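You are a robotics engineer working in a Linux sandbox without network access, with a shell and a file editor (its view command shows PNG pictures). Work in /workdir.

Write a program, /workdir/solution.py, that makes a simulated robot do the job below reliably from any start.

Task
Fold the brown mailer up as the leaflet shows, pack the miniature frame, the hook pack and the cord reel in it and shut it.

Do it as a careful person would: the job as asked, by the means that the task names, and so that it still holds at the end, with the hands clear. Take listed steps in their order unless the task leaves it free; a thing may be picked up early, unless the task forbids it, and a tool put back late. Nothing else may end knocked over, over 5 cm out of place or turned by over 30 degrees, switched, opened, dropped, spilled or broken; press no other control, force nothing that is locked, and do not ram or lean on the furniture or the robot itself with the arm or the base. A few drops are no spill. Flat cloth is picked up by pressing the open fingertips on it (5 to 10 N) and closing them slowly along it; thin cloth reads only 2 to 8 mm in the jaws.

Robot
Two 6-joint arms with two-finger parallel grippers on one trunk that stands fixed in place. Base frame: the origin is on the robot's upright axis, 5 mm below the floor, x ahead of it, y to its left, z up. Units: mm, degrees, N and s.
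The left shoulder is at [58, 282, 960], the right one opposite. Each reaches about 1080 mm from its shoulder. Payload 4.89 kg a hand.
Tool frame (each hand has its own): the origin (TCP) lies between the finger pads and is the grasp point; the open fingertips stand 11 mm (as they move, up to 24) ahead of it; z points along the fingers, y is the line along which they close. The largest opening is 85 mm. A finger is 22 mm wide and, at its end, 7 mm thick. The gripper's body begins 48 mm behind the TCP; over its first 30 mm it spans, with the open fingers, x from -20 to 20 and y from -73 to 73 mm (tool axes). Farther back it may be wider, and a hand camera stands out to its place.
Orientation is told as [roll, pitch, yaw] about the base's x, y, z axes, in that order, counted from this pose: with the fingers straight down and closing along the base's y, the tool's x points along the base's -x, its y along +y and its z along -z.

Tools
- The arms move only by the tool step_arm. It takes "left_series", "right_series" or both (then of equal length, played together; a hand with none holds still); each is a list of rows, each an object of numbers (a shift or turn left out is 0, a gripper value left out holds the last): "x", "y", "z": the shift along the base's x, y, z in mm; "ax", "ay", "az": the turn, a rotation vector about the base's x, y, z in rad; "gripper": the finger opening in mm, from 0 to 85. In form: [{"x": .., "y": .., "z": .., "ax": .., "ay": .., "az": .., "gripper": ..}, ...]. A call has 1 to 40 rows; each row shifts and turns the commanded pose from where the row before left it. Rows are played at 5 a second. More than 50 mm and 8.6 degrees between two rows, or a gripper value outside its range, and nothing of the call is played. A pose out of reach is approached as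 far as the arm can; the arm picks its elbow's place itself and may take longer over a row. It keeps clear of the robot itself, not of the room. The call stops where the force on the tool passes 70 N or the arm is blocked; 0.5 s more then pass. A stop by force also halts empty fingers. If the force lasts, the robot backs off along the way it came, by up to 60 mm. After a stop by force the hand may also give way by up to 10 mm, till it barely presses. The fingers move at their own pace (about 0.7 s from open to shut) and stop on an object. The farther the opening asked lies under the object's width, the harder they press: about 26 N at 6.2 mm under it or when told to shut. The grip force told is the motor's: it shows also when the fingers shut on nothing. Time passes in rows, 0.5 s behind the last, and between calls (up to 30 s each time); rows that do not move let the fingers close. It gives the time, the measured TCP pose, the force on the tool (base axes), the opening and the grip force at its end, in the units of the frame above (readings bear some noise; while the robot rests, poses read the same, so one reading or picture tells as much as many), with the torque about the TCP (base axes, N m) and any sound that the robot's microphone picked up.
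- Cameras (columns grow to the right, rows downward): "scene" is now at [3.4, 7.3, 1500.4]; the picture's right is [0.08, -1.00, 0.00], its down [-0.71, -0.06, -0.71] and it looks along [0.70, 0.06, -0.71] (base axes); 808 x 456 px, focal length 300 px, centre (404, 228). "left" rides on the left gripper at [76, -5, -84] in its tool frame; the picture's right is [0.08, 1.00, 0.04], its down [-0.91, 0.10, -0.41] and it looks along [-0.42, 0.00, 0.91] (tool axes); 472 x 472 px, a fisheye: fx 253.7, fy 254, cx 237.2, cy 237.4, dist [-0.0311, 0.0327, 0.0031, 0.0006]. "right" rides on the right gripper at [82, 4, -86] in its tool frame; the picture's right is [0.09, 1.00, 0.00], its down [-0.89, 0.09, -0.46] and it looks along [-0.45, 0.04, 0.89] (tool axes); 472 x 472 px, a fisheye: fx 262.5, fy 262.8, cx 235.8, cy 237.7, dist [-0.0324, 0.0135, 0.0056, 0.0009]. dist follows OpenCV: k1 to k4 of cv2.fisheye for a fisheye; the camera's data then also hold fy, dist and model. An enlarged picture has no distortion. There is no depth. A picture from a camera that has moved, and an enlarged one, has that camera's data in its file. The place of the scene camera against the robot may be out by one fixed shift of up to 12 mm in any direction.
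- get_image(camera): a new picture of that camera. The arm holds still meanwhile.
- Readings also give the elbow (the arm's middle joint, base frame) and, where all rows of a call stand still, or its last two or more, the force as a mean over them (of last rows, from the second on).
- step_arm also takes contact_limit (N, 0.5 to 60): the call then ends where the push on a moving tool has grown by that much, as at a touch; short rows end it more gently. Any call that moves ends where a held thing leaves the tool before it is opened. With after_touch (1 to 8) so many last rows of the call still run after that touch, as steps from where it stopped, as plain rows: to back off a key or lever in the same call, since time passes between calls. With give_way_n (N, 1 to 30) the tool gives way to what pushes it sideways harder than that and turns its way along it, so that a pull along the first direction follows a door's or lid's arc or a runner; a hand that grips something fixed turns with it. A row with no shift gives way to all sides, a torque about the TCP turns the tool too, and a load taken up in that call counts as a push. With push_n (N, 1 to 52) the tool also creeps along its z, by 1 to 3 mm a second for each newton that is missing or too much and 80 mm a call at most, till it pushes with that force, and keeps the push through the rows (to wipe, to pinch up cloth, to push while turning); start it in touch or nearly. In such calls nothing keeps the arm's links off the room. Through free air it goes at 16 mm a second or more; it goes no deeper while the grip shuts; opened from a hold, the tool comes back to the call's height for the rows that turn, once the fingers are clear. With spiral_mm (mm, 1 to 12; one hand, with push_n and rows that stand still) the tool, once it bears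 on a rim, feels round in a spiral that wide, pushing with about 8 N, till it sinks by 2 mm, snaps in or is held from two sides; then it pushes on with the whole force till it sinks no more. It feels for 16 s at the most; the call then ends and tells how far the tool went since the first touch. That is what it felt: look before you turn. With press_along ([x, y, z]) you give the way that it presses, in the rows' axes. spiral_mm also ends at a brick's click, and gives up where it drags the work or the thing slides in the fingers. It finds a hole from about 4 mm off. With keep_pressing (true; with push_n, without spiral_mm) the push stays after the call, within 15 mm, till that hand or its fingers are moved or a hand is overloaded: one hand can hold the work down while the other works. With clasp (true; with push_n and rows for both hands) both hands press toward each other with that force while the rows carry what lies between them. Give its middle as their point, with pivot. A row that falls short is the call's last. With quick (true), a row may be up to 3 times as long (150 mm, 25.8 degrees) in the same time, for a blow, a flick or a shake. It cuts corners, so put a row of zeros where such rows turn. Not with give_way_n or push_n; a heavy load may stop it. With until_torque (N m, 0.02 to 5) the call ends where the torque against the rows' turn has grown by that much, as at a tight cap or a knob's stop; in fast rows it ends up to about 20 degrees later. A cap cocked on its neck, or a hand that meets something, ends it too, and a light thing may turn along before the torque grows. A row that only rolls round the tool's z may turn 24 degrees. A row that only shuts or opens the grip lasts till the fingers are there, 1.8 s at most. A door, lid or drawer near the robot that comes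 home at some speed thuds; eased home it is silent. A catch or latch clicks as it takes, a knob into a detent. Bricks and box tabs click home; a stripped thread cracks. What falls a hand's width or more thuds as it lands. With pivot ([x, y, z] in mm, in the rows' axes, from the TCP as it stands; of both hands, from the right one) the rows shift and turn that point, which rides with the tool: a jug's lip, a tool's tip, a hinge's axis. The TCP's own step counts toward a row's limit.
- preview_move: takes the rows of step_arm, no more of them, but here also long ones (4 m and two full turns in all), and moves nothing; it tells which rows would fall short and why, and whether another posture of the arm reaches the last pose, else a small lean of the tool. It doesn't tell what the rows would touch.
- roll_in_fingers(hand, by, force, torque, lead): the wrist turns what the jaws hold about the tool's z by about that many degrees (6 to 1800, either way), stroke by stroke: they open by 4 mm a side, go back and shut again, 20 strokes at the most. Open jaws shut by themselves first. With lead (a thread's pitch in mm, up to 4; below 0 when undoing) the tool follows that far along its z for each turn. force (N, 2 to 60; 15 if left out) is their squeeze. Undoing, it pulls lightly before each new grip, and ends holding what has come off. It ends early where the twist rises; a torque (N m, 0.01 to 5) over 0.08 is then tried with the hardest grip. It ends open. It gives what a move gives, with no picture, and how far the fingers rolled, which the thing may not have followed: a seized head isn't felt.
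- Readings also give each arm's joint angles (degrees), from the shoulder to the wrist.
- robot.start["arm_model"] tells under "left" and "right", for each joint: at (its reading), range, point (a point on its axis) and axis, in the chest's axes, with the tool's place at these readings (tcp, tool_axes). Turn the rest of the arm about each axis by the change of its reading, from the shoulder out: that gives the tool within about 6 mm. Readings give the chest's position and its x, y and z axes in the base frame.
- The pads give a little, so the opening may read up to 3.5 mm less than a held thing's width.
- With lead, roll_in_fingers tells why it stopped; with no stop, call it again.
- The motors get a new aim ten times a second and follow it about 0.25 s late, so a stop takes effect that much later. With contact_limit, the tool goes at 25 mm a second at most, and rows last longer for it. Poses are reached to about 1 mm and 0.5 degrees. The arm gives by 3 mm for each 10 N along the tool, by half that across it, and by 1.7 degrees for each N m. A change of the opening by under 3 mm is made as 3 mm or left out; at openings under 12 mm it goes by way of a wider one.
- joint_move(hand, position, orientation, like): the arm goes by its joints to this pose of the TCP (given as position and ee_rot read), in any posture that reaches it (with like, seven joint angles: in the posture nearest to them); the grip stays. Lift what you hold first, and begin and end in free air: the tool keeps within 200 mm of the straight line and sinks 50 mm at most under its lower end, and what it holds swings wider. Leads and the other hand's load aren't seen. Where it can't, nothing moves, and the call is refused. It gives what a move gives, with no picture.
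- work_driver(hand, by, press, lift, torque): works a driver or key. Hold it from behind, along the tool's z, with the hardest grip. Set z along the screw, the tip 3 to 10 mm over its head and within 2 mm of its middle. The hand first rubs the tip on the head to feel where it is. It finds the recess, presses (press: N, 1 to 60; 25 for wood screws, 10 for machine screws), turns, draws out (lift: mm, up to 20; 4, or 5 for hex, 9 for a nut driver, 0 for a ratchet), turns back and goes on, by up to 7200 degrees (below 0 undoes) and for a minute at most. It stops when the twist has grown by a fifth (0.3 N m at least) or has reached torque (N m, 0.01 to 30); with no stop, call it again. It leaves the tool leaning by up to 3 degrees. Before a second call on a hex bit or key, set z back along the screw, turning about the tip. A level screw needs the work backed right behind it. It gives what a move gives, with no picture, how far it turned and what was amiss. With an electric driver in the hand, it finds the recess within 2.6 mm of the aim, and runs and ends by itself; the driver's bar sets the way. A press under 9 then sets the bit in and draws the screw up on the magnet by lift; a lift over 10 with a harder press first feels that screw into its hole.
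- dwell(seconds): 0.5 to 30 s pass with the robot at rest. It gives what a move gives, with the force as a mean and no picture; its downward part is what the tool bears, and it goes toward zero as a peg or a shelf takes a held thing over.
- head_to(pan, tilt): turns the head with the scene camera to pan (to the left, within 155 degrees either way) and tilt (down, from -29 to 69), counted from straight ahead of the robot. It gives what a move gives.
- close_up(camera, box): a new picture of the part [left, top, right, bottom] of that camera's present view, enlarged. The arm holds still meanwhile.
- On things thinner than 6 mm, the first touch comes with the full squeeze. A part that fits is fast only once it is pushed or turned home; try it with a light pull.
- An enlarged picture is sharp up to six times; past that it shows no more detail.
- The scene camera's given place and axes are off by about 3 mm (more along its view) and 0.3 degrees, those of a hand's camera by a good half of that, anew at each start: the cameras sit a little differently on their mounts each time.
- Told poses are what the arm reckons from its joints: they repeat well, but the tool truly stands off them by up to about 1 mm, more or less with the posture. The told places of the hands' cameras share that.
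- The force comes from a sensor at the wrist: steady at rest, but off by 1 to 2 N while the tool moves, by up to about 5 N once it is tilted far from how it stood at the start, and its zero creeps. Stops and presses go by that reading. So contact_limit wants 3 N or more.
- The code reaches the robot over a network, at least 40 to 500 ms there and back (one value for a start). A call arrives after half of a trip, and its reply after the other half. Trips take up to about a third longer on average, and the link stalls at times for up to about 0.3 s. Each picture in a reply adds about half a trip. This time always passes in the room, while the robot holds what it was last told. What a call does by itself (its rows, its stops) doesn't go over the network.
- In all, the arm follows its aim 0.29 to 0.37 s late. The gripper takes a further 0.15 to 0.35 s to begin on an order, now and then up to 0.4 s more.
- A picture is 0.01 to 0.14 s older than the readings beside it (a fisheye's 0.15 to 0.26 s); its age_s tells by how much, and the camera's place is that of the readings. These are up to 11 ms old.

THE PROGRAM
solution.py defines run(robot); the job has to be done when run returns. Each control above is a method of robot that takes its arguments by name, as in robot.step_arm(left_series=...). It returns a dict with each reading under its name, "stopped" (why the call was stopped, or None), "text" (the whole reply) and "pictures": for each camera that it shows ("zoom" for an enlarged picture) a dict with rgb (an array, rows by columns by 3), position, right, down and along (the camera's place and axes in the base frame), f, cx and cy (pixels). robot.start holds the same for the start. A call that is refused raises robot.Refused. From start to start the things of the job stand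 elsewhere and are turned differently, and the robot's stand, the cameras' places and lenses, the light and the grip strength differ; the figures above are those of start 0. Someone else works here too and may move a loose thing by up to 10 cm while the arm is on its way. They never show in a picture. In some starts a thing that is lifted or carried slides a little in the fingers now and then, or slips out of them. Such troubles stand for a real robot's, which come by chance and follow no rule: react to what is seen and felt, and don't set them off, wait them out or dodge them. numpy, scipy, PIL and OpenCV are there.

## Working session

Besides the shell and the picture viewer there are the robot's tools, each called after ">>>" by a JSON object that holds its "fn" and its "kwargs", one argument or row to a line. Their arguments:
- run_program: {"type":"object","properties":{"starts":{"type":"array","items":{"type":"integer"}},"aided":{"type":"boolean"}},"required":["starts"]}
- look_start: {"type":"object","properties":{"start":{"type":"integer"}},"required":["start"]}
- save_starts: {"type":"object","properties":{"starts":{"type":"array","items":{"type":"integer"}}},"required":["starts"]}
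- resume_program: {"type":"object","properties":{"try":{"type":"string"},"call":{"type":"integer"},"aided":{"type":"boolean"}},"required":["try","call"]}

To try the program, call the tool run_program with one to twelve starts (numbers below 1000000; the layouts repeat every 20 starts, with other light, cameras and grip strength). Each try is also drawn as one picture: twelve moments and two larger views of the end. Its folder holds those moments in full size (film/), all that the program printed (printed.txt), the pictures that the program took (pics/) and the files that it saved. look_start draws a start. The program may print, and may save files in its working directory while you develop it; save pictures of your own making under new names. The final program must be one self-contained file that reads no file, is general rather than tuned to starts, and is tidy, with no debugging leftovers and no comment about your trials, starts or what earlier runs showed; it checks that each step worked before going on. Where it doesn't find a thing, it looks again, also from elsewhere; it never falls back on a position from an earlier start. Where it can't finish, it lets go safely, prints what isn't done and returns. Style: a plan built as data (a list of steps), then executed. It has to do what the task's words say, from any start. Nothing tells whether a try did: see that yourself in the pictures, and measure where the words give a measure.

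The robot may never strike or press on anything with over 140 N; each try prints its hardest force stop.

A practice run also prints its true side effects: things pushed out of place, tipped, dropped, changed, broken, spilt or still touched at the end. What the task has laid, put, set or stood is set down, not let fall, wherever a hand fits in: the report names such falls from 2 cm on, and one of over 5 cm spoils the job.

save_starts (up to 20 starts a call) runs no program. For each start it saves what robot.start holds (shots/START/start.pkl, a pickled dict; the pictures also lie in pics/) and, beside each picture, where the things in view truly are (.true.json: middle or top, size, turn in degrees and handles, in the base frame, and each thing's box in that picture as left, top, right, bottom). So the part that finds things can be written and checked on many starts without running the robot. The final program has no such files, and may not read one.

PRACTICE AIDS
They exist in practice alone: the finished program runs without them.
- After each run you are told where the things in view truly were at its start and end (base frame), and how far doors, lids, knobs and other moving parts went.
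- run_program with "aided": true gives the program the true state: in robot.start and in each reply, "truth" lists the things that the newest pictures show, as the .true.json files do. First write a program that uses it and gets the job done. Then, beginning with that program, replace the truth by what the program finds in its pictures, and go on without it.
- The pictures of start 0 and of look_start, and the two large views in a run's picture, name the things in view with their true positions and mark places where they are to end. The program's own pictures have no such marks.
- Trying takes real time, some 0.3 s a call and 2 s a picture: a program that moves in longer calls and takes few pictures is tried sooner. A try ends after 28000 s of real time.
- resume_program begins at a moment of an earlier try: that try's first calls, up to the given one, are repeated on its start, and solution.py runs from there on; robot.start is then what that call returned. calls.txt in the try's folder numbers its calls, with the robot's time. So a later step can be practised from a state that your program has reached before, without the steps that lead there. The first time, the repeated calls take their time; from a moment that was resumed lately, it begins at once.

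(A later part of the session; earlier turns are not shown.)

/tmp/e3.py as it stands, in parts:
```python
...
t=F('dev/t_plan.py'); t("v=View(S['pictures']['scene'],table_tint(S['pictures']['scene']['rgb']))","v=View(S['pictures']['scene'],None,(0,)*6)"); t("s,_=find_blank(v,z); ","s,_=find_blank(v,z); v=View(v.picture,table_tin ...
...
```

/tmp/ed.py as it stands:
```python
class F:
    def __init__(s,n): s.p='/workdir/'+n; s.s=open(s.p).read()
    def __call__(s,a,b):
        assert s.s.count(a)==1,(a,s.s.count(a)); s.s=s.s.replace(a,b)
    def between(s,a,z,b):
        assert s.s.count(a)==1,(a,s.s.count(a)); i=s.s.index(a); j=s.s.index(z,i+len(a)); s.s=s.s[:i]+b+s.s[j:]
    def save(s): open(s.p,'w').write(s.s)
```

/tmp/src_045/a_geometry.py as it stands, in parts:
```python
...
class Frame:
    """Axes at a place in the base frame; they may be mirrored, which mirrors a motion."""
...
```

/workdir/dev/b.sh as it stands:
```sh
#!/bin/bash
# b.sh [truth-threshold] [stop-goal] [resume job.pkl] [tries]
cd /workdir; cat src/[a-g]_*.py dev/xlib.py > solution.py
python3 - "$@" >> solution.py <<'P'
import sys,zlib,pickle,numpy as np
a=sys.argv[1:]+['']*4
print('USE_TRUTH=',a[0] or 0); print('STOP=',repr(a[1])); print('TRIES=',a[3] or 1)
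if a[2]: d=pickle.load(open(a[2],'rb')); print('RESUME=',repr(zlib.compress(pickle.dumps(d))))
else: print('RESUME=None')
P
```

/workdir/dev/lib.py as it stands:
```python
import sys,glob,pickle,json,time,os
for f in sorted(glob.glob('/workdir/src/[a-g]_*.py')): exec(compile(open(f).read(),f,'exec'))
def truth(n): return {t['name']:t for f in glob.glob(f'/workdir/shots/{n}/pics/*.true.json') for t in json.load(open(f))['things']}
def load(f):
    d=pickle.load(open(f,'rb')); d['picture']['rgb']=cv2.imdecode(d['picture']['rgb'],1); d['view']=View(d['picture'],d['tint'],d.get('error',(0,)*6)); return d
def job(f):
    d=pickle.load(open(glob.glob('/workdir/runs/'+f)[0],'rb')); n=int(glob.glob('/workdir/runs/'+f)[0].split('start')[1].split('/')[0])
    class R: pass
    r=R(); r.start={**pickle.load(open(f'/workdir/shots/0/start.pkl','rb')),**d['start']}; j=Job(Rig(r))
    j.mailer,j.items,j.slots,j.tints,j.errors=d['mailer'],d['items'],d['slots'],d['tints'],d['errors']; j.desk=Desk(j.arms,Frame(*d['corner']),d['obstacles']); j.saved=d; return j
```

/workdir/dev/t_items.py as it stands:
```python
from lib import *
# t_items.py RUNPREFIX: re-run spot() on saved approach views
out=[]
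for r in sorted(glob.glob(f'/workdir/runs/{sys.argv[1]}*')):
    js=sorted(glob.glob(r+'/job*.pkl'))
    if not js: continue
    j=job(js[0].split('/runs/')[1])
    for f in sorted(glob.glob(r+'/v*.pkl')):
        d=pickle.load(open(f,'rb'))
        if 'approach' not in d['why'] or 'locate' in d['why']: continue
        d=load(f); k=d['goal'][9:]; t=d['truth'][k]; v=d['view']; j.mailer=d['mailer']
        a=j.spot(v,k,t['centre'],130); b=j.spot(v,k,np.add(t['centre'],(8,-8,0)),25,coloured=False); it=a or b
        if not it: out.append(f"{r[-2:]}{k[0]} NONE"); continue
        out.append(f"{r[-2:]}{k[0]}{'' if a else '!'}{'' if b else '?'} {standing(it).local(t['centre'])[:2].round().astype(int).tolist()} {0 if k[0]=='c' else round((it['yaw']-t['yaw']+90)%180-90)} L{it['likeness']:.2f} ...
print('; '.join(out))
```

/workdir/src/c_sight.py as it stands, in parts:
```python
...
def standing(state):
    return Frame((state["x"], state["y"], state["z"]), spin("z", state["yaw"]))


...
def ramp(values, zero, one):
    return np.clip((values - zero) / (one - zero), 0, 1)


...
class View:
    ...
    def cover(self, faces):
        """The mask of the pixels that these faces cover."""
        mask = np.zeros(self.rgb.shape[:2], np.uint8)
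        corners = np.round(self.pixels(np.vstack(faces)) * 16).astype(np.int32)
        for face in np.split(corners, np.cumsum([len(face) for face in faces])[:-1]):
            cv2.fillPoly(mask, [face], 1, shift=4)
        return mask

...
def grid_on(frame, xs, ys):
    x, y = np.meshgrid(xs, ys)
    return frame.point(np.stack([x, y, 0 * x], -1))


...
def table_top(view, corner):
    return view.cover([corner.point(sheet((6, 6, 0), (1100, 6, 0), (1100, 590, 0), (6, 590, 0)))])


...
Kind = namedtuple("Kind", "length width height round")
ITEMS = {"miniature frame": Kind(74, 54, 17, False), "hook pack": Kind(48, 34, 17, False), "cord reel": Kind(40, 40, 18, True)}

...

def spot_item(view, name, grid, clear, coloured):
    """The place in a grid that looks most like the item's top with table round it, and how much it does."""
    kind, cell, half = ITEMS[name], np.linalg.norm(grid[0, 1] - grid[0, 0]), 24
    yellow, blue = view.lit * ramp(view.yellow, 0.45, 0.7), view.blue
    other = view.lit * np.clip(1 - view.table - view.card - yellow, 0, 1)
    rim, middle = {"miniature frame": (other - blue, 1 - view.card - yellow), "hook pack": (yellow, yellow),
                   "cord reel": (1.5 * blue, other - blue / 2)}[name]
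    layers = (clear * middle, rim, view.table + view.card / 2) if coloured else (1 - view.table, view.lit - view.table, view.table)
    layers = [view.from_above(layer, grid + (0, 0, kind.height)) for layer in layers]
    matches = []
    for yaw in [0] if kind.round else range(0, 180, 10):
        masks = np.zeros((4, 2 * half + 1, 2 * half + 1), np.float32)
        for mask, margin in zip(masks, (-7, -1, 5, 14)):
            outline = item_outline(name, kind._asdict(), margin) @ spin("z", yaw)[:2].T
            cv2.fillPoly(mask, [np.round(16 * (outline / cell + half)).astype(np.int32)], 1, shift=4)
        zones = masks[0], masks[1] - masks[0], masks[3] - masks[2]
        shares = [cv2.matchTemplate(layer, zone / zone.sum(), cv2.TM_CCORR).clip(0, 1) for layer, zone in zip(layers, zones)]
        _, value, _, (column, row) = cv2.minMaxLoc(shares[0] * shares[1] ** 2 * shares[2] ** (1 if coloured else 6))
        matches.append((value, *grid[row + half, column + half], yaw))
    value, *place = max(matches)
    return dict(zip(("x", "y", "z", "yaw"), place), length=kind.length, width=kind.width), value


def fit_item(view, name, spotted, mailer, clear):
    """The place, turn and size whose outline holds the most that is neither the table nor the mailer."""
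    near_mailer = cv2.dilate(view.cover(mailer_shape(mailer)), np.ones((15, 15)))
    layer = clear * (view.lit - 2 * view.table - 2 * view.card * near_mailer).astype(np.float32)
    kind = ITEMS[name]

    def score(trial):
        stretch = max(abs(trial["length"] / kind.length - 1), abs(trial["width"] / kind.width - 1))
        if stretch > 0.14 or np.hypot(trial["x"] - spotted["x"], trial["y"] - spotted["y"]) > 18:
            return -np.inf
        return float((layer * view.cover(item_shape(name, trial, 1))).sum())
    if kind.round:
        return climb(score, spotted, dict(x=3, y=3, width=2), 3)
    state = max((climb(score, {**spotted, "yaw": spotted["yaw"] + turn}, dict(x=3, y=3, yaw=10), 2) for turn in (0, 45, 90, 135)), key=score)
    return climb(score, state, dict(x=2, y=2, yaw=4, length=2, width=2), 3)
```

```bash
cd /workdir && cat > /tmp/t1.py <<'E'
import sys; sys.path.insert(0,'/workdir/dev')
from lib import *
ims=[]
for r,kk in (('48','mini'),('49','hook'),('51','mini'),('52','mini'),('52','cord'),('47','hook')):
    r='/workdir/runs/045_start'+r
    j=job(sorted(glob.glob(r+'/job*.pkl'))[0].split('/runs/')[1])
    for f in sorted(glob.glob(r+'/v*.pkl')):
        d=pickle.load(open(f,'rb'))
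        if 'approach' not in d['why'] or 'locate' in d['why'] or kk not in d['goal']: continue
        d=load(f); v=d['view']; im=v.rgb.copy()
        for m,c in ((table_top(v,j.desk.corner),(0,255,0)),(v.cover(j.desk.obstacles),(255,0,0))):
            cs,_=cv2.findContours(m,cv2.RETR_LIST,cv2.CHAIN_APPROX_NONE); cv2.drawContours(im,cs,-1,c,2)
        m=v.cover(j.desk.obstacles)>0; im[m]=(im[m]*.6+np.array((100,0,0))).astype(np.uint8)
        ims.append(im); break
cv2.imwrite('/workdir/dev/m.png',np.vstack([np.hstack(ims[:3]),np.hstack(ims[3:])])[...,::-1])
E
python3 /tmp/t1.py
```

```text
(no output)
```

View /workdir/dev/m.png

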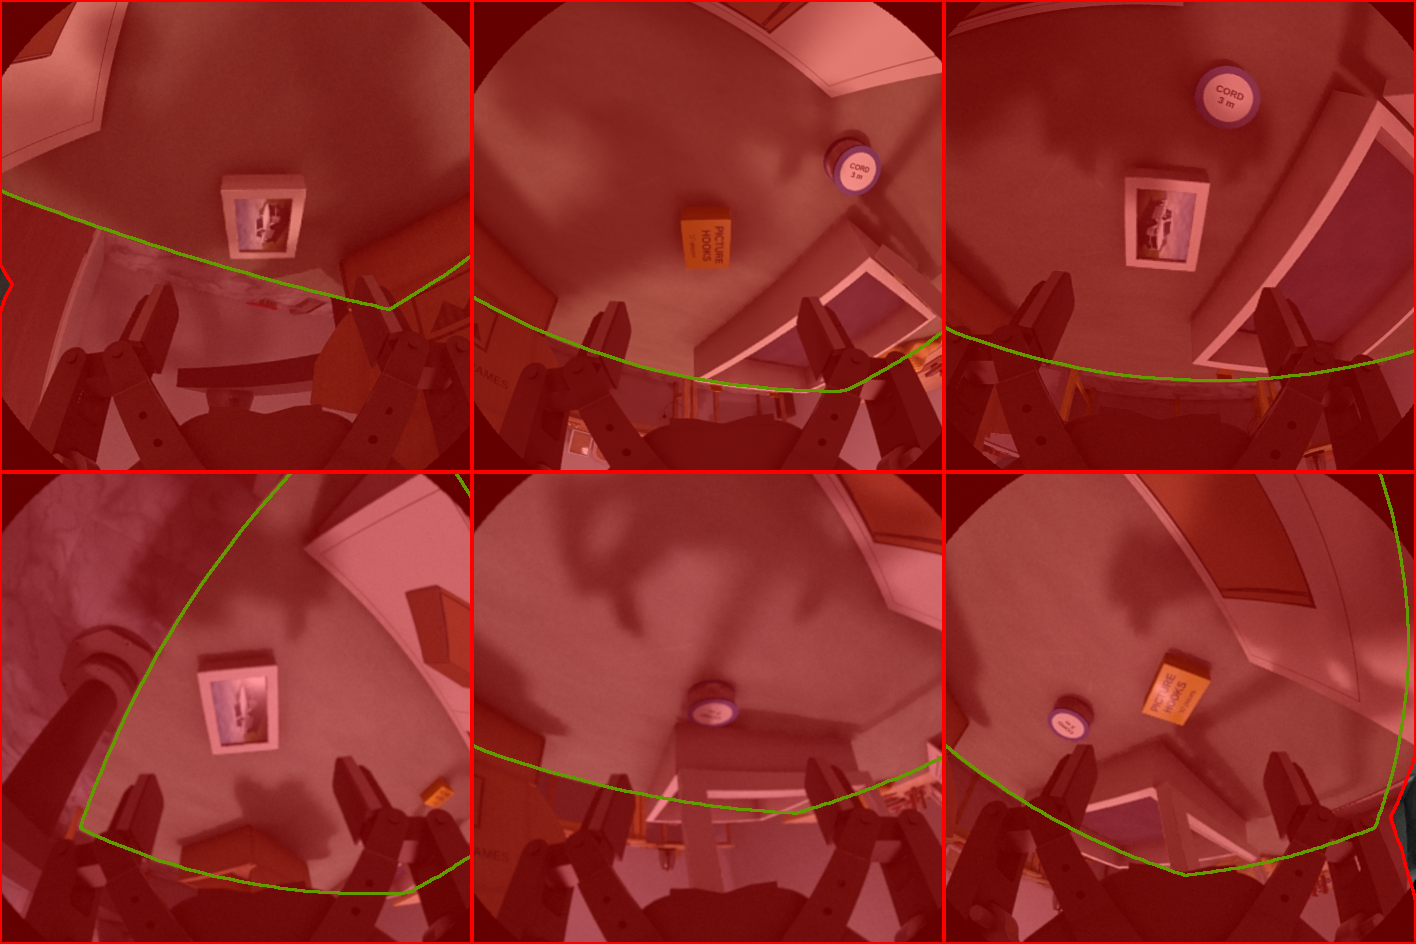

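```bash
cd /workdir && cat > /tmp/e4.py <<'E'
from ed import F
f=F('src/e_reach.py')
f('''    def inside(self, points):
''','''    def bare(self, view):
        """The mask of the table top in a view, without the lower parts of the big things."""
        feet = [np.minimum(face, (np.inf, np.inf, self.corner.origin[2] + 80)) for face in self.obstacles]
        return table_top(view, self.corner) * (1 - view.cover(feet))

    def inside(self, points):
''')
f.save()
f=F('src/g_job.py')
f("clear = table_top(view, self.desk.corner) * (1 - view.cover(self.desk.obstacles))","clear = self.desk.bare(view)")
f.save()
E
PYTHONPATH=/tmp python3 /tmp/e4.py && cd dev && timeout 500 python3 t_items.py 04[45]
```

```text
40m [0, 2] 0 L0.92; 40h [-1, 1] 0 L0.90; 40h [-1, 0] 0 L0.89; 40c [-2, -1] 0 L0.74; 42m [-1, 1] 1 L0.98; 42h [1, -2] 0 L0.81; 42h [0, -2] 0 L0.80; 42c [-1, 0] 0 L0.95; 42c [-1, 0] 0 L0.95; 43m [2, 1] 0 L0.82; 43h [-1, 1] 0 L0.79; 43h [0, 2] 0 L0.73; 43c [2, 2] 0 L0.60; 43c [-2, 1] 0 L0.70; 45m [-4, -1] 0 L0.92; 45h [0, 0] -1 L0.88; 45c [-2, 2] 0 L0.79; 45c [-1, 1] 0 L0.93; 46m [0, 1] 0 L0.70; 46h [0, -1] 0 L0.21; 46h NONE; 46h NONE; 47m [3, 1] 0 L0.63; 47m [4, 0] 0 L0.64; 47h [-1, 2] 0 L0.72; 47h [0, 0] 0 L0.76; 47c [0, 0] 0 L0.99; 49m [0, -1] 0 L0.70; 49m [0, -1] 0 L0.70; 49h [0, -1] 0 L0.76; 49c [-1, 0] 0 L0.83; 55m [1, -1] 1 L0.87; 55h [0, 0] 0 L0.39; 55c [0, 0] 0 L0.90; 41m [-1, -1] 0 L0.53; 47m [4, 1] 0 L0.62; 47h! [1, 2] 0 L0.82; 47h [-1, 0] 0 L0.96; 47h! [1, 0] 0 L0.97; 47c [0, 0] 0 L0.99; 48m [0, 1] 0 L0.85; 48h [1, -1] -1 L0.56; 48c [-1, 1] 0 L0.92; 49m [0, -1] 0 L0.71; 49h [1, -1] 0 L0.54; 49c [0, 1] 0 L0.91; 51m [3, 1] -1 L0.88; 51h [-2, -1] 0 L0.46; 51c [-2, 1] 0 L0.92; 52m [1, 0] 0 L0.93; 52h [0, 1] 0 L0.99; 52c [-1, 1] 0 L0.60; 52c [1, -1] 0 L0.99; 56m [-2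, 1] 0 L0.74; 56m [-1, -1] 0 L0.71; 56m [-3, 1] 0 L0.76; 56h [0, -1] 0 L0.20; 56c [1, 1] 0 L0.96; 57m [-1, -1] 0 L0.94; 57h [-1, 0] 0 L0.52; 57c [0, 0] 0 L0.95; 58m [1, 1] 0 L0.91; 58h [-1, 0] 0 L0.90; 58c [-1, -1] 0 L0.95
```

```bash
cd /workdir && cat > dev/t_hook.py <<'E'
from lib import *
import lib
src=open('/workdir/src/c_sight.py').read()
a=src.index('def spot_item'); z=src.index('def fit_item')
old='view.lit * ramp(view.yellow, 0.45, 0.7)'
variants={'old':old,'new':'view.lit * np.maximum(ramp(view.yellow, 0.45, 0.7), ramp(view.yellow - np.maximum(view.red, 0), 0.14, 0.32))'}
fn={}
for k,v in variants.items():
    g=dict(vars(lib)); exec(src[a:z].replace(old,v),g); fn[k]=g['spot_item']
res={}
for r in sorted(glob.glob(f'/workdir/runs/{sys.argv[1]}*')):
    js=sorted(glob.glob(r+'/job*.pkl'))
    if not js: continue
    j=job(js[0].split('/runs/')[1])
    for f in sorted(glob.glob(r+'/v*.pkl')):
        d=pickle.load(open(f,'rb'))
        kind='packed' if 'packed' in d['why'] else 'approach' if 'approach' in d['why'] and 'locate' not in d['why'] and 'hook' in d['goal'] else None
        if not kind: continue
        d=load(f); t=d['truth']['hook pack']; v=d['view']; m=d['mailer']
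        inbox=np.linalg.norm((standing(m).origin-t['centre'])[:2])<70
        c,rad=(standing(m).origin,70) if kind=='packed' else (t['centre'],130)
        marks=np.arange(-rad-60,rad+61,2.5); grid=grid_on(Frame((*c[:2],m['z']),np.eye(3)),marks,marks)
        o=[]
        for k in fn:
            it,l=fn[k](v,'hook pack',grid,j.desk.bare(v),True); o.append((l,np.hypot(it['x']-t['centre'][0],it['y']-t['centre'][1])))
        res.setdefault((kind,inbox),{}).setdefault(r[-11:].replace('_start','/')+d['goal'][9],[]).append(o)
for k,v in res.items():
    print(k,'; '.join(f"{n[2:]} "+'>'.join(f"{max(o[i][0] for o in os_):.2f}" for i in range(2)) for n,os_ in v.items()))
E
cd dev && timeout 560 python3 t_hook.py 04[45]
```

```text
('packed', np.False_) 4/40m 0.00>0.00; 4/42m 0.00>0.00; 4/43m 0.00>0.00; 4/45m 0.00>0.00; 4/46m 0.00>0.00; 4/46h 0.00>0.00; 4/47m 0.00>0.00; 4/49m 0.00>0.00; 4/49c 0.00>0.00; 4/55m 0.00>0.00; 5/47m 0.00>0.00; 5/48m 0.00>0.00; 5/49m 0.00>0.00; 5/51m 0.00>0.00; 5/52m 0.00>0.00; 5/56m 0.00>0.00; 5/57m 0.00>0.00; 5/58m 0.00>0.00
('approach', np.False_) 4/40h 0.90>0.93; 4/42h 0.81>0.84; 4/43h 0.79>0.86; 4/45h 0.88>0.94; 4/46h 0.21>0.24; 4/47h 0.76>0.96; 4/49h 0.76>0.86; 4/55h 0.39>0.67; 5/47h 0.96>1.00; 5/48h 0.56>0.57; 5/49h 0.54>0.65; 5/51h 0.46>0.69; 5/52h 0.99>0.99; 5/56h 0.20>0.22; 5/57h 0.52>0.71; 5/58h 0.90>0.96
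('packed', np.True_) 4/40h 0.49>0.49; 4/40c 0.42>0.42; 4/42h 0.49>0.49; 4/42c 0.48>0.49; 4/43h 0.46>0.46; 4/43c 0.39>0.39; 4/45h 0.47>0.48; 4/45c 0.37>0.37; 4/47h 0.48>0.48; 4/47c 0.43>0.43; 4/49h 0.39>0.41; 4/55h 0.47>0.47; 4/55c 0.39>0.40; 5/47h 0.47>0.47; 5/47c 0.43>0.43; 5/48h 0.44>0.44; 5/48c 0.35>0.35; 5/49h 0.44>0.44; 5/49c 0.39>0.40; 5/51h 0.40>0.43; 5/51c 0.03>0.04; 5/52h 0.45>0.45; 5/52c 0.43>0.43; 5/56h 0.50>0.50; 5/56c 0.44>0.44; 5/57h 0.49>0.49; 5/57c 0.41>0.41; 5/58h 0.47>0.47; 5/58c 0.39>0.39
```

```bash
cd /workdir && dev/b.sh 0 "" "" 3 && python3 -c "import ast;ast.parse(open('solution.py').read())" && rm -rf /tmp/src_046 && cp -r src /tmp/src_046
```

```text
(no output)
```

>>> {"fn": "run_program", "kwargs": {
  "starts": [41,59,60,62,63,64,65,66,70,73,74,75],
  "aided": true
}}

```text
start 41: the program ran to its end; ended at 927 s after 439 calls; force stops 0; side effects: none; picture: runs/046_start41/film.png
truly, at the start (base frame, mm): brown mailer middle [544.0, 87.0, 748.0], turned -55.0 degrees; miniature frame middle [568.0, 310.0, 755.0], turned 67.0 degrees; brown mailer inside top [547.0, 89.0, 750.0], turned -55.0 degrees; hook pack middle [803.0, -60.0, 756.0], turned 104.0 degrees; cord reel middle [820.0, 24.0, 756.0], turned -29.0 degrees; mailer leaflet middle [832.0, 350.0, 880.0], turned -38.0 degrees; brown mailer left lid wing middle [625.0, 261.0, 748.0], turned to 0.0 degrees (shut 90.0, open 0.0); brown mailer right front ear middle [540.0, -50.0, 748.0], turned to -0.0 degrees (shut 90.0, open 0.0); brown mailer right inner wall middle [644.0, -56.0, 748.0], turned to 0.0 degrees (shut 90.0, open 0.0); brown mailer right wall top middle [627.0, -32.0, 748.0], turned to 0.0 degrees (shut 90.0, open 0.0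); brown mailer right outer wall middle [610.0, -8.0, 748.0], turned to -0.0 degrees (shut 90.0, open 0.0); brown mailer tuck flap middle [742.0, 225.0, 748.0], turned to -0.0 degrees (shut 90.0, open 0.0); brown mailer left back ear middle [548.0, 223.0, 748.0], turned to 0.0 degrees (shut 90.0, open 0.0); brown mailer lid middle [679.0, 181.0, 748.0], turned to -0.0 degrees (shut 90.0, open 0.0); brown mailer front wall middle [476.0, 39.0, 748.0], turned to 0.0 degrees (shut 90.0, open 0.0); brown mailer right back ear middle [674.0, 44.0, 748.0], turned to 0.0 degrees (shut 90.0, open 0.0)
truly, at the end (base frame, mm): brown mailer middle [530.0, 57.0, 748.0], turned -78.0 degrees; miniature frame middle [524.0, 97.0, 758.0], turned 10.0 degrees; brown mailer inside top [533.0, 58.0, 750.0], turned -78.0 degrees; hook pack middle [513.0, 24.0, 759.0], turned 12.0 degrees; cord reel middle [566.0, 37.0, 759.0], turned -107.0 degrees; brown mailer left wall top middle [511.0, 140.0, 801.0], turned to 92.5 degrees (shut 90.0, open 0.0); door lever middle [574.0, 729.0, 1028.0], turned to -0.0 degrees (shut 0.0, open 40.0); brown mailer left front ear middle [480.0, 133.0, 774.0], turned to 89.5 degrees (shut 90.0, open 0.0); brown mailer left outer wall middle [511.0, 144.0, 775.0], turned to 89.5 degrees (shut 90.0, open 0.0); brown mailer left lid wing middle [513.0, 131.0, 782.0], turned to 93.2 degrees (shut 90.0, open 0.0); brown mailer left inner wall middle [512.0, 137.0, 775.0], turned to 86.7 degrees (shut 90.0, open 0.0); brown mailer left back ear middle [542.0, 147.0, 773.0], turned to 89.5 degrees (shut 90.0, open 0.0)
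truly, parts that move: brown mailer left lid wing turns from 90 (shut) to 0 (open) degrees: 0 at the start, 0 to 158.7 on the way, 93.2 at the end; brown mailer right front ear turns from 90 (shut) to 0 (open) degrees: -0 at the start, -3 to 166.9 on the way, 89.5 at the end; brown mailer right inner wall turns from 90 (shut) to 0 (open) degrees: 0 at the start, 0 to 111 on the way, 86.7 at the end; brown mailer right wall top turns from 90 (shut) to 0 (open) degrees: 0 at the start, 0 to 98.5 on the way, 92.6 at the end; brown mailer right outer wall turns from 90 (shut) to 0 (open) degrees: -0 at the start, -0 to 90.6 on the way, 89.5 at the end; brown mailer tuck flap turns from 90 (shut) to 0 (open) degrees: -0 at the start, -17.8 to 110.8 on the way, 90.1 at the end; brown mailer left back ear turns from 90 (shut) to 0 (open) degrees: 0 at the start, -66.2 to 159.9 on the way, 89.5 at the end; brown mailer lid turns from 90 (shut) to 0 (open) degrees: -0 at the start, -56.6 to 89.5 on the way, 89.5 at the end

start 59: the program ran to its end; ended at 825 s after 435 calls; force stops 0; side effects: none; picture: runs/046_start59/film.png
truly, at the start (base frame, mm): brown mailer middle [553.0, -205.0, 748.0], turned -30.0 degrees; miniature frame middle [594.0, 102.0, 755.0], turned -147.0 degrees; brown mailer inside top [555.0, -202.0, 750.0], turned -30.0 degrees; hook pack middle [808.0, -179.0, 755.0], turned 85.0 degrees; cord reel middle [811.0, -284.0, 755.0], turned -166.0 degrees; brown mailer tuck flap middle [675.0, 4.0, 748.0], turned to -0.0 degrees (shut 90.0, open 0.0); brown mailer left lid wing middle [553.0, -14.0, 748.0], turned to 0.0 degrees (shut 90.0, open 0.0); brown mailer lid middle [636.0, -63.0, 748.0], turned to -0.0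 degrees (shut 90.0, open 0.0); mailer leaflet middle [858.0, 76.0, 879.0], turned -49.0 degrees; brown mailer left back ear middle [500.0, -79.0, 748.0], turned to 0.0 degrees (shut 90.0, open 0.0); brown mailer right lid wing middle [720.0, -110.0, 748.0], turned to 0.0 degrees (shut 90.0, open 0.0); brown mailer back wall middle [595.0, -133.0, 748.0], turned to -0.0 degrees (shut 90.0, open 0.0); brown mailer right front ear middle [607.0, -331.0, 748.0], turned to -0.0 degrees (shut 90.0, open 0.0); brown mailer right back ear middle [689.0, -190.0, 748.0], turned to 0.0 degrees (shut 90.0, open 0.0); light switch rocker middle [923.0, 170.0, 1200.0], turned to 7.0 degrees (shut -7.0, open 7.0); brown mailer left outer wall middle [454.0, -147.0, 748.0], turned to -0.0 degrees (shut 90.0, open 0.0)
truly, at the end (base frame, mm): brown mailer middle [536.0, -158.0, 748.0], turned -79.0 degrees; miniature frame middle [526.0, -116.0, 758.0], turned -161.0 degrees; brown mailer inside top [540.0, -157.0, 750.0], turned -79.0 degrees; hook pack middle [518.0, -186.0, 758.0], turned 11.0 degrees; cord reel middle [564.0, -173.0, 758.0], turned 161.0 degrees; door lever middle [679.0, 503.0, 1027.0], turned to -0.0 degrees (shut 0.0, open 40.0); brown mailer right wall top middle [553.0, -242.0, 801.0], turned to 93.5 degrees (shut 90.0, open 0.0); door middle [489.0, 720.0, 1006.0], turned to 0.0 degrees (shut 0.0, open 100.0); brown mailer right front ear middle [521.0, -248.0, 774.0], turned to 89.5 degrees (shut 90.0, open 0.0); brown mailer right lid wing middle [550.0, -232.0, 781.0], turned to 95.1 degrees (shut 90.0, open 0.0); brown mailer right outer wall middle [553.0, -245.0, 775.0], turned to 89.5 degrees (shut 90.0, open 0.0); brown mailer right inner wall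 middle [552.0, -238.0, 775.0], turned to 85.7 degrees (shut 90.0, open 0.0); brown mailer tuck flap middle [483.0, -169.0, 776.0], turned to 89.5 degrees (shut 90.0, open 0.0); brown mailer front wall middle [480.0, -169.0, 774.0], turned to 89.3 degrees (shut 90.0, open 0.0); brown mailer lid middle [536.0, -158.0, 800.0], turned to 90.1 degrees (shut 90.0, open 0.0); brown mailer right back ear middle [583.0, -235.0, 773.0], turned to 89.5 degrees (shut 90.0, open 0.0)
truly, parts that move: brown mailer tuck flap turns from 90 (shut) to 0 (open) degrees: -0 at the start, -16.4 to 110.6 on the way, 89.5 at the end; brown mailer left lid wing turns from 90 (shut) to 0 (open) degrees: 0 at the start, 0 to 157.5 on the way, 92.1 at the end; brown mailer lid turns from 90 (shut) to 0 (open) degrees: -0 at the start, -57.1 to 90.1 on the way, 90.1 at the end; brown mailer left back ear turns from 90 (shut) to 0 (open) degrees: 0 at the start, -54.1 to 160.7 on the way, 89.5 at the end; brown mailer right lid wing turns from 90 (shut) to 0 (open) degrees: 0 at the start, 0 to 162.3 on the way, 95.1 at the end; brown mailer back wall turns from 90 (shut) to 0 (open) degrees: -0 at the start, -0 to 153.5 on the way, 91 at the end; brown mailer right front ear turns from 90 (shut) to 0 (open) degrees: -0 at the start, -3 to 166.4 on the way, 89.5 at the end; brown mailer right back ear turns from 90 (shut) to 0 (open) degrees: 0 at the start, -54.1 to 161.9 on the way, 89.5 at the end

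start 60: the program ran to its end; ended at 770 s after 372 calls; force stops 0; side effects: none; picture: runs/046_start60/film.png
truly, at the start (base frame, mm): brown mailer middle [646.0, -76.0, 747.0], turned -53.0 degrees; miniature frame middle [610.0, 229.0, 753.0], turned 172.0 degrees; brown mailer inside top [650.0, -74.0, 748.0], turned -53.0 degrees; hook pack middle [958.0, -1.0, 754.0], turned 97.0 degrees; cord reel middle [869.0, 109.0, 755.0], turned -75.0 degrees; mailer leaflet middle [866.0, 290.0, 878.0], turned -39.0 degrees; door lever middle [613.0, 671.0, 1026.0], turned to -0.0 degrees (shut 0.0, open 40.0); brown mailer right front ear middle [648.0, -213.0, 747.0], turned to -0.0 degrees (shut 90.0, open 0.0); brown mailer right inner wall middle [752.0, -215.0, 747.0], turned to 0.0 degrees (shut 90.0, open 0.0); brown mailer right wall top middle [734.0, -191.0, 747.0], turned to 0.0 degrees (shut 90.0, open 0.0); left brass clasp middle [831.0, -209.0, 786.0], turned to 80.0 degrees (shut 0.0, open 80.0); light switch rocker middle [910.0, 385.0, 1198.0], turned to 7.0 degrees (shut -7.0, open 7.0); brown mailer right outer wall middle [716.0, -168.0, 747.0], turned to -0.0 degrees (shut 90.0, open 0.0); brown mailer front wall middle [581.0, -126.0, 747.0], turned to 0.0 degrees (shut 90.0, open 0.0); right brass clasp middle [890.0, -312.0, 786.0], turned to 80.0 degrees (shut 0.0, open 80.0); brown mailer left lid wing middle [720.0, 101.0, 747.0], turned to 0.0 degrees (shut 90.0, open 0.0)
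truly, at the end (base frame, mm): brown mailer middle [581.0, -22.0, 747.0], turned -59.0 degrees; miniature frame middle [564.0, 12.0, 756.0], turned -148.0 degrees; brown mailer inside top [585.0, -20.0, 748.0], turned -59.0 degrees; hook pack middle [958.0, -1.0, 754.0], turned 97.0 degrees; cord reel middle [869.0, 109.0, 755.0], turned -75.0 degrees; box frame door middle [1149.0, -99.0, 922.0], turned to 105.0 degrees (shut 0.0, open 105.0); box frame middle [997.0, -180.0, 771.0], turned -62.0 degrees; left brass clasp middle [835.0, -199.0, 786.0], turned to 80.0 degrees (shut 0.0, open 80.0); brown mailer right lid wing middle [697.0, -65.0, 852.0], turned to 0.0 degrees (shut 90.0, open 0.0); brown mailer tuck flap middle [672.0, 33.0, 923.0], turned to -6.7 degrees (shut 90.0, open 0.0); right brass clasp middle [891.0, -304.0, 786.0], turned to 80.0 degrees (shut 0.0, open 80.0); brown mailer lid middle [646.0, 17.0, 851.0], turned to -19.7 degrees (shut 90.0, open 0.0); mailer leaflet middle [866.0, 290.0, 878.0], turned -39.0 degrees; brown mailer right wall top middle [625.0, -95.0, 799.0], turned to 93.5 degrees (shut 90.0, open 0.0); door lever middle [613.0, 671.0, 1026.0], turned to -0.0 degrees (shut 0.0, open 40.0); brown mailer back wall middle [630.0, 7.0, 773.0], turned to 89.4 degrees (shut 90.0, open 0.0)
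truly, parts that move: door lever turns from 0 (shut) to 40 (open) degrees: -0 at the start, -0 to -0 on the way, -0 at the end; brown mailer right front ear turns from 90 (shut) to 0 (open) degrees: -0 at the start, -3.6 to 166.1 on the way, 89.5 at the end; brown mailer right inner wall turns from 90 (shut) to 0 (open) degrees: 0 at the start, 0 to 111 on the way, 85.7 at the end; brown mailer right wall top turns from 90 (shut) to 0 (open) degrees: 0 at the start, 0 to 98.5 on the way, 93.5 at the end; left brass clasp turns from 0 (shut) to 80 (open) degrees: 80 at the start, 80 to 80 on the way, 80 at the end; light switch rocker turns from -7 (shut) to 7 (open) degrees: 7 at the start, 7 to 7 on the way, 7 at the end; brown mailer right outer wall turns from 90 (shut) to 0 (open) degrees: -0 at the start, -0 to 90.6 on the way, 89.5 at the end; brown mailer front wall turns from 90 (shut) to 0 (open) degrees: 0 at the start, 0 to 136.4 on the way, 89.4 at the end
Trying to pack the hook pack: the fingers met something on their way round the hook pack
Taking the right hand off: out of reach
Trying to pack the hook pack: the fingers met something on their way round the hook pack
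Taking the right hand off: out of reach
Trying to pack the hook pack: the fingers met something on their way round the hook pack
Taking the right hand off: out of reach
The mailer is not finished. Not done: pack the hook pack, pack the cord reel, fold the left wing in, fold the right wing in, fold the tuck in, shut the lid, take the hands away.

start 62: the program ran to its end; ended at 963 s after 462 calls; force stops 0; side effects: none; picture: runs/046_start62/film.png
truly, at the start (base frame, mm): brown mailer middle [530.0, 49.0, 751.0], turned -65.0 degrees; miniature frame middle [613.0, 271.0, 757.0], turned -90.0 degrees; brown mailer inside top [534.0, 51.0, 752.0], turned -65.0 degrees; hook pack middle [934.0, -1.0, 758.0], turned -151.0 degrees; cord reel middle [673.0, -167.0, 758.0], turned 129.0 degrees; brown mailer right inner wall middle [605.0, -109.0, 751.0], turned to 0.0 degrees (shut 90.0, open 0.0); brown mailer right wall top middle [592.0, -82.0, 751.0], turned to 0.0 degrees (shut 90.0, open 0.0); brown mailer right outer wall middle [579.0, -55.0, 751.0], turned to -0.0 degrees (shut 90.0, open 0.0); brown mailer right front ear middle [503.0, -85.0, 751.0], turned to -0.0 degrees (shut 90.0, open 0.0); door lever middle [626.0, 685.0, 1030.0], turned to -0.0 degrees (shut 0.0, open 40.0); brown mailer right back ear middle [651.0, -16.0, 751.0], turned to 0.0 degrees (shut 90.0, open 0.0); light switch rocker middle [902.0, 379.0, 1202.0], turned to 7.0 degrees (shut -7.0, open 7.0); brown mailer left lid wing middle [639.0, 206.0, 751.0], turned to 0.0 degrees (shut 90.0, open 0.0); mailer leaflet middle [852.0, 287.0, 882.0], turned -43.0 degrees; brown mailer left back ear middle [557.0, 183.0, 751.0], turned to 0.0 degrees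 (shut 90.0, open 0.0); left brass clasp middle [914.0, -333.0, 789.0], turned to 80.0 degrees (shut 0.0, open 80.0)
truly, at the end (base frame, mm): brown mailer middle [523.0, 31.0, 751.0], turned -83.0 degrees; miniature frame middle [521.0, 69.0, 760.0], turned 5.0 degrees; brown mailer inside top [527.0, 31.0, 752.0], turned -83.0 degrees; hook pack middle [551.0, 7.0, 761.0], turned 7.0 degrees; cord reel middle [503.0, 5.0, 761.0], turned 1.0 degrees; door lever middle [626.0, 685.0, 1030.0], turned to -0.0 degrees (shut 0.0, open 40.0); brown mailer left wall top middle [512.0, 115.0, 804.0], turned to 92.4 degrees (shut 90.0, open 0.0); brown mailer left front ear middle [481.0, 111.0, 776.0], turned to 89.5 degrees (shut 90.0, open 0.0); brown mailer left outer wall middle [512.0, 119.0, 778.0], turned to 89.5 degrees (shut 90.0, open 0.0); brown mailer left lid wing middle [513.0, 106.0, 784.0], turned to 94.4 degrees (shut 90.0, open 0.0); brown mailer left inner wall middle [513.0, 111.0, 778.0], turned to 86.8 degrees (shut 90.0, open 0.0); brown mailer left back ear middle [543.0, 119.0, 776.0], turned to 89.5 degrees (shut 90.0, open 0.0)
truly, parts that move: brown mailer right inner wall turns from 90 (shut) to 0 (open) degrees: 0 at the start, 0 to 111.1 on the way, 86.5 at the end; brown mailer right wall top turns from 90 (shut) to 0 (open) degrees: 0 at the start, 0 to 98.4 on the way, 92.7 at the end; brown mailer right outer wall turns from 90 (shut) to 0 (open) degrees: -0 at the start, -0 to 90.7 on the way, 89.5 at the end; brown mailer right front ear turns from 90 (shut) to 0 (open) degrees: -0 at the start, -4.7 to 164.1 on the way, 89.5 at the end; door lever turns from 0 (shut) to 40 (open) degrees: -0 at the start, -0 to -0 on the way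, -0 at the end; brown mailer right back ear turns from 90 (shut) to 0 (open) degrees: 0 at the start, -66.6 to 165.4 on the way, 89.5 at the end; light switch rocker turns from -7 (shut) to 7 (open) degrees: 7 at the start, 7 to 7 on the way, 7 at the end; brown mailer left lid wing turns from 90 (shut) to 0 (open) degrees: 0 at the start, 0 to 160.9 on the way, 94.4 at the end

start 63: the program ran to its end; ended at 968 s after 501 calls; force stops 0; side effects: none; picture: runs/046_start63/film.png
truly, at the start (base frame, mm): brown mailer middle [584.0, -111.0, 741.0], turned -58.0 degrees; miniature frame middle [672.0, 177.0, 748.0], turned -51.0 degrees; brown mailer inside top [587.0, -109.0, 742.0], turned -58.0 degrees; hook pack middle [856.0, -100.0, 748.0], turned -119.0 degrees; cord reel middle [808.0, -225.0, 749.0], turned 140.0 degrees; box frame door middle [878.0, -256.0, 921.0], turned to 105.0 degrees (shut 0.0, open 105.0); brown mailer right inner wall middle [675.0, -259.0, 741.0], turned to 0.0 degrees (shut 90.0, open 0.0); brown mailer right wall top middle [659.0, -234.0, 741.0], turned to 0.0 degrees (shut 90.0, open 0.0); brown mailer right outer wall middle [644.0, -209.0, 741.0], turned to -0.0 degrees (shut 90.0, open 0.0); box frame middle [899.0, -430.0, 766.0], turned 7.0 degrees; brown mailer right back ear middle [711.0, -162.0, 741.0], turned to 0.0 degrees (shut 90.0, open 0.0); brown mailer right front ear middle [571.0, -247.0, 741.0], turned to -0.0 degrees (shut 90.0, open 0.0); brown mailer left inner wall middle [492.0, 37.0, 741.0], turned to 0.0 degrees (shut 90.0, open 0.0); brown mailer left back ear middle [596.0, 25.0, 741.0], turned to 0.0 degrees (shut 90.0, open 0.0); brown mailer left wall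 top middle [508.0, 12.0, 741.0], turned to 0.0 degrees (shut 90.0, open 0.0); brown mailer left lid wing middle [674.0, 58.0, 741.0], turned to 0.0 degrees (shut 90.0, open 0.0)
truly, at the end (base frame, mm): brown mailer middle [519.0, -71.0, 741.0], turned -73.0 degrees; miniature frame middle [506.0, -34.0, 751.0], turned 19.0 degrees; brown mailer inside top [523.0, -70.0, 742.0], turned -73.0 degrees; hook pack middle [553.0, -93.0, 751.0], turned -163.0 degrees; cord reel middle [501.0, -101.0, 752.0], turned 113.0 degrees; brown mailer right wall top middle [544.0, -153.0, 794.0], turned to 93.6 degrees (shut 90.0, open 0.0); door lever middle [749.0, 550.0, 1020.0], turned to -0.0 degrees (shut 0.0, open 40.0); brown mailer right outer wall middle [545.0, -156.0, 768.0], turned to 89.5 degrees (shut 90.0, open 0.0); brown mailer right lid wing middle [541.0, -144.0, 774.0], turned to 93.4 degrees (shut 90.0, open 0.0); brown mailer right inner wall middle [543.0, -149.0, 767.0], turned to 85.6 degrees (shut 90.0, open 0.0); brown mailer tuck flap middle [467.0, -87.0, 769.0], turned to 89.9 degrees (shut 90.0, open 0.0); brown mailer front wall middle [464.0, -88.0, 767.0], turned to 89.3 degrees (shut 90.0, open 0.0); door middle [568.0, 775.0, 998.0], turned to 0.0 degrees (shut 0.0, open 100.0)
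truly, parts that move: box frame door turns from 0 (shut) to 105 (open) degrees: 105 at the start, 105 to 105 on the way, 105 at the end; brown mailer right inner wall turns from 90 (shut) to 0 (open) degrees: 0 at the start, 0 to 111.3 on the way, 85.6 at the end; brown mailer right wall top turns from 90 (shut) to 0 (open) degrees: 0 at the start, 0 to 98.8 on the way, 93.6 at the end; brown mailer right outer wall turns from 90 (shut) to 0 (open) degrees: -0 at the start, -0 to 90.5 on the way, 89.5 at the end; brown mailer right back ear turns from 90 (shut) to 0 (open) degrees: 0 at the start, -62.8 to 162.9 on the way, 89.5 at the end; brown mailer right front ear turns from 90 (shut) to 0 (open) degrees: -0 at the start, -5.5 to 165.3 on the way, 89.5 at the end; brown mailer left inner wall turns from 90 (shut) to 0 (open) degrees: 0 at the start, 0 to 109.9 on the way, 86.8 at the end; brown mailer left back ear turns from 90 (shut) to 0 (open) degrees: 0 at the start, -62.8 to 166.6 on the way, 89.5 at the end
Trying to slide the mailer to the table's edge: the mailer is not where it should be
Trying to pack the miniature frame: the left jaws read 48 mm, not 50 to 63

start 64: the program ran to its end; ended at 708 s after 344 calls; force stops 0; side effects: none; picture: runs/046_start64/film.png
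truly, at the start (base frame, mm): brown mailer middle [530.0, -78.0, 738.0], turned -40.0 degrees; miniature frame middle [511.0, 159.0, 745.0], turned 23.0 degrees; brown mailer inside top [533.0, -75.0, 740.0], turned -40.0 degrees; hook pack middle [887.0, -161.0, 746.0], turned -60.0 degrees; cord reel middle [789.0, -192.0, 746.0], turned 148.0 degrees; brown mailer right front ear middle [561.0, -211.0, 738.0], turned to -0.0 degrees (shut 90.0, open 0.0); brown mailer left lid wing middle [563.0, 111.0, 738.0], turned to 0.0 degrees (shut 90.0, open 0.0); brown mailer right inner wall middle [663.0, -190.0, 738.0], turned to 0.0 degrees (shut 90.0, open 0.0); brown mailer right wall top middle [641.0, -171.0, 738.0], turned to 0.0 degrees (shut 90.0, open 0.0); brown mailer right outer wall middle [618.0, -152.0, 738.0], turned to -0.0 degrees (shut 90.0, open 0.0); box frame door middle [845.0, -228.0, 920.0], turned to 105.0 degrees (shut 0.0, open 105.0); brown mailer lid middle [636.0, 48.0, 738.0], turned to -0.0 degrees (shut 90.0, open 0.0); brown mailer tuck flap middle [686.0, 107.0, 738.0], turned to -0.0 degrees (shut 90.0, open 0.0); brown mailer left back ear middle [499.0, 55.0, 738.0], turned to 0.0 degrees (shut 90.0, open 0.0); brown mailer front wall middle [477.0, -141.0, 738.0], turned to 0.0 degrees (shut 90.0, open 0.0); brown mailer back wall middle [584.0, -14.0, 738.0], turned to -0.0 degrees (shut 90.0, open 0.0)
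truly, at the end (base frame, mm): brown mailer middle [496.0, -115.0, 738.0], turned -78.0 degrees; miniature frame middle [489.0, -75.0, 748.0], turned 14.0 degrees; brown mailer inside top [500.0, -114.0, 740.0], turned -78.0 degrees; hook pack middle [887.0, -161.0, 746.0], turned -60.0 degrees; cord reel middle [789.0, -192.0, 746.0], turned 148.0 degrees; brown mailer right lid wing middle [593.0, -192.0, 844.0], turned to 0.0 degrees (shut 90.0, open 0.0); brown mailer right wall top middle [514.0, -198.0, 791.0], turned to 93.6 degrees (shut 90.0, open 0.0); brown mailer right outer wall middle [515.0, -201.0, 765.0], turned to 89.5 degrees (shut 90.0, open 0.0); brown mailer right inner wall middle [513.0, -194.0, 765.0], turned to 85.7 degrees (shut 90.0, open 0.0); brown mailer lid middle [572.0, -98.0, 843.0], turned to -21.1 degrees (shut 90.0, open 0.0); brown mailer tuck flap middle [602.0, -92.0, 914.0], turned to -6.2 degrees (shut 90.0, open 0.0); brown mailer front wall middle [441.0, -126.0, 765.0], turned to 89.7 degrees (shut 90.0, open 0.0); brown mailer back wall middle [552.0, -103.0, 765.0], turned to 89.4 degrees (shut 90.0, open 0.0); brown mailer left wall top middle [478.0, -31.0, 791.0], turned to 92.5 degrees (shut 90.0, open 0.0); brown mailer left lid wing middle [552.0, -4.0, 844.0], turned to 1.4 degrees (shut 90.0, open 0.0); brown mailer left inner wall middle [479.0, -35.0, 765.0], turned to 86.7 degrees (shut 90.0, open 0.0)
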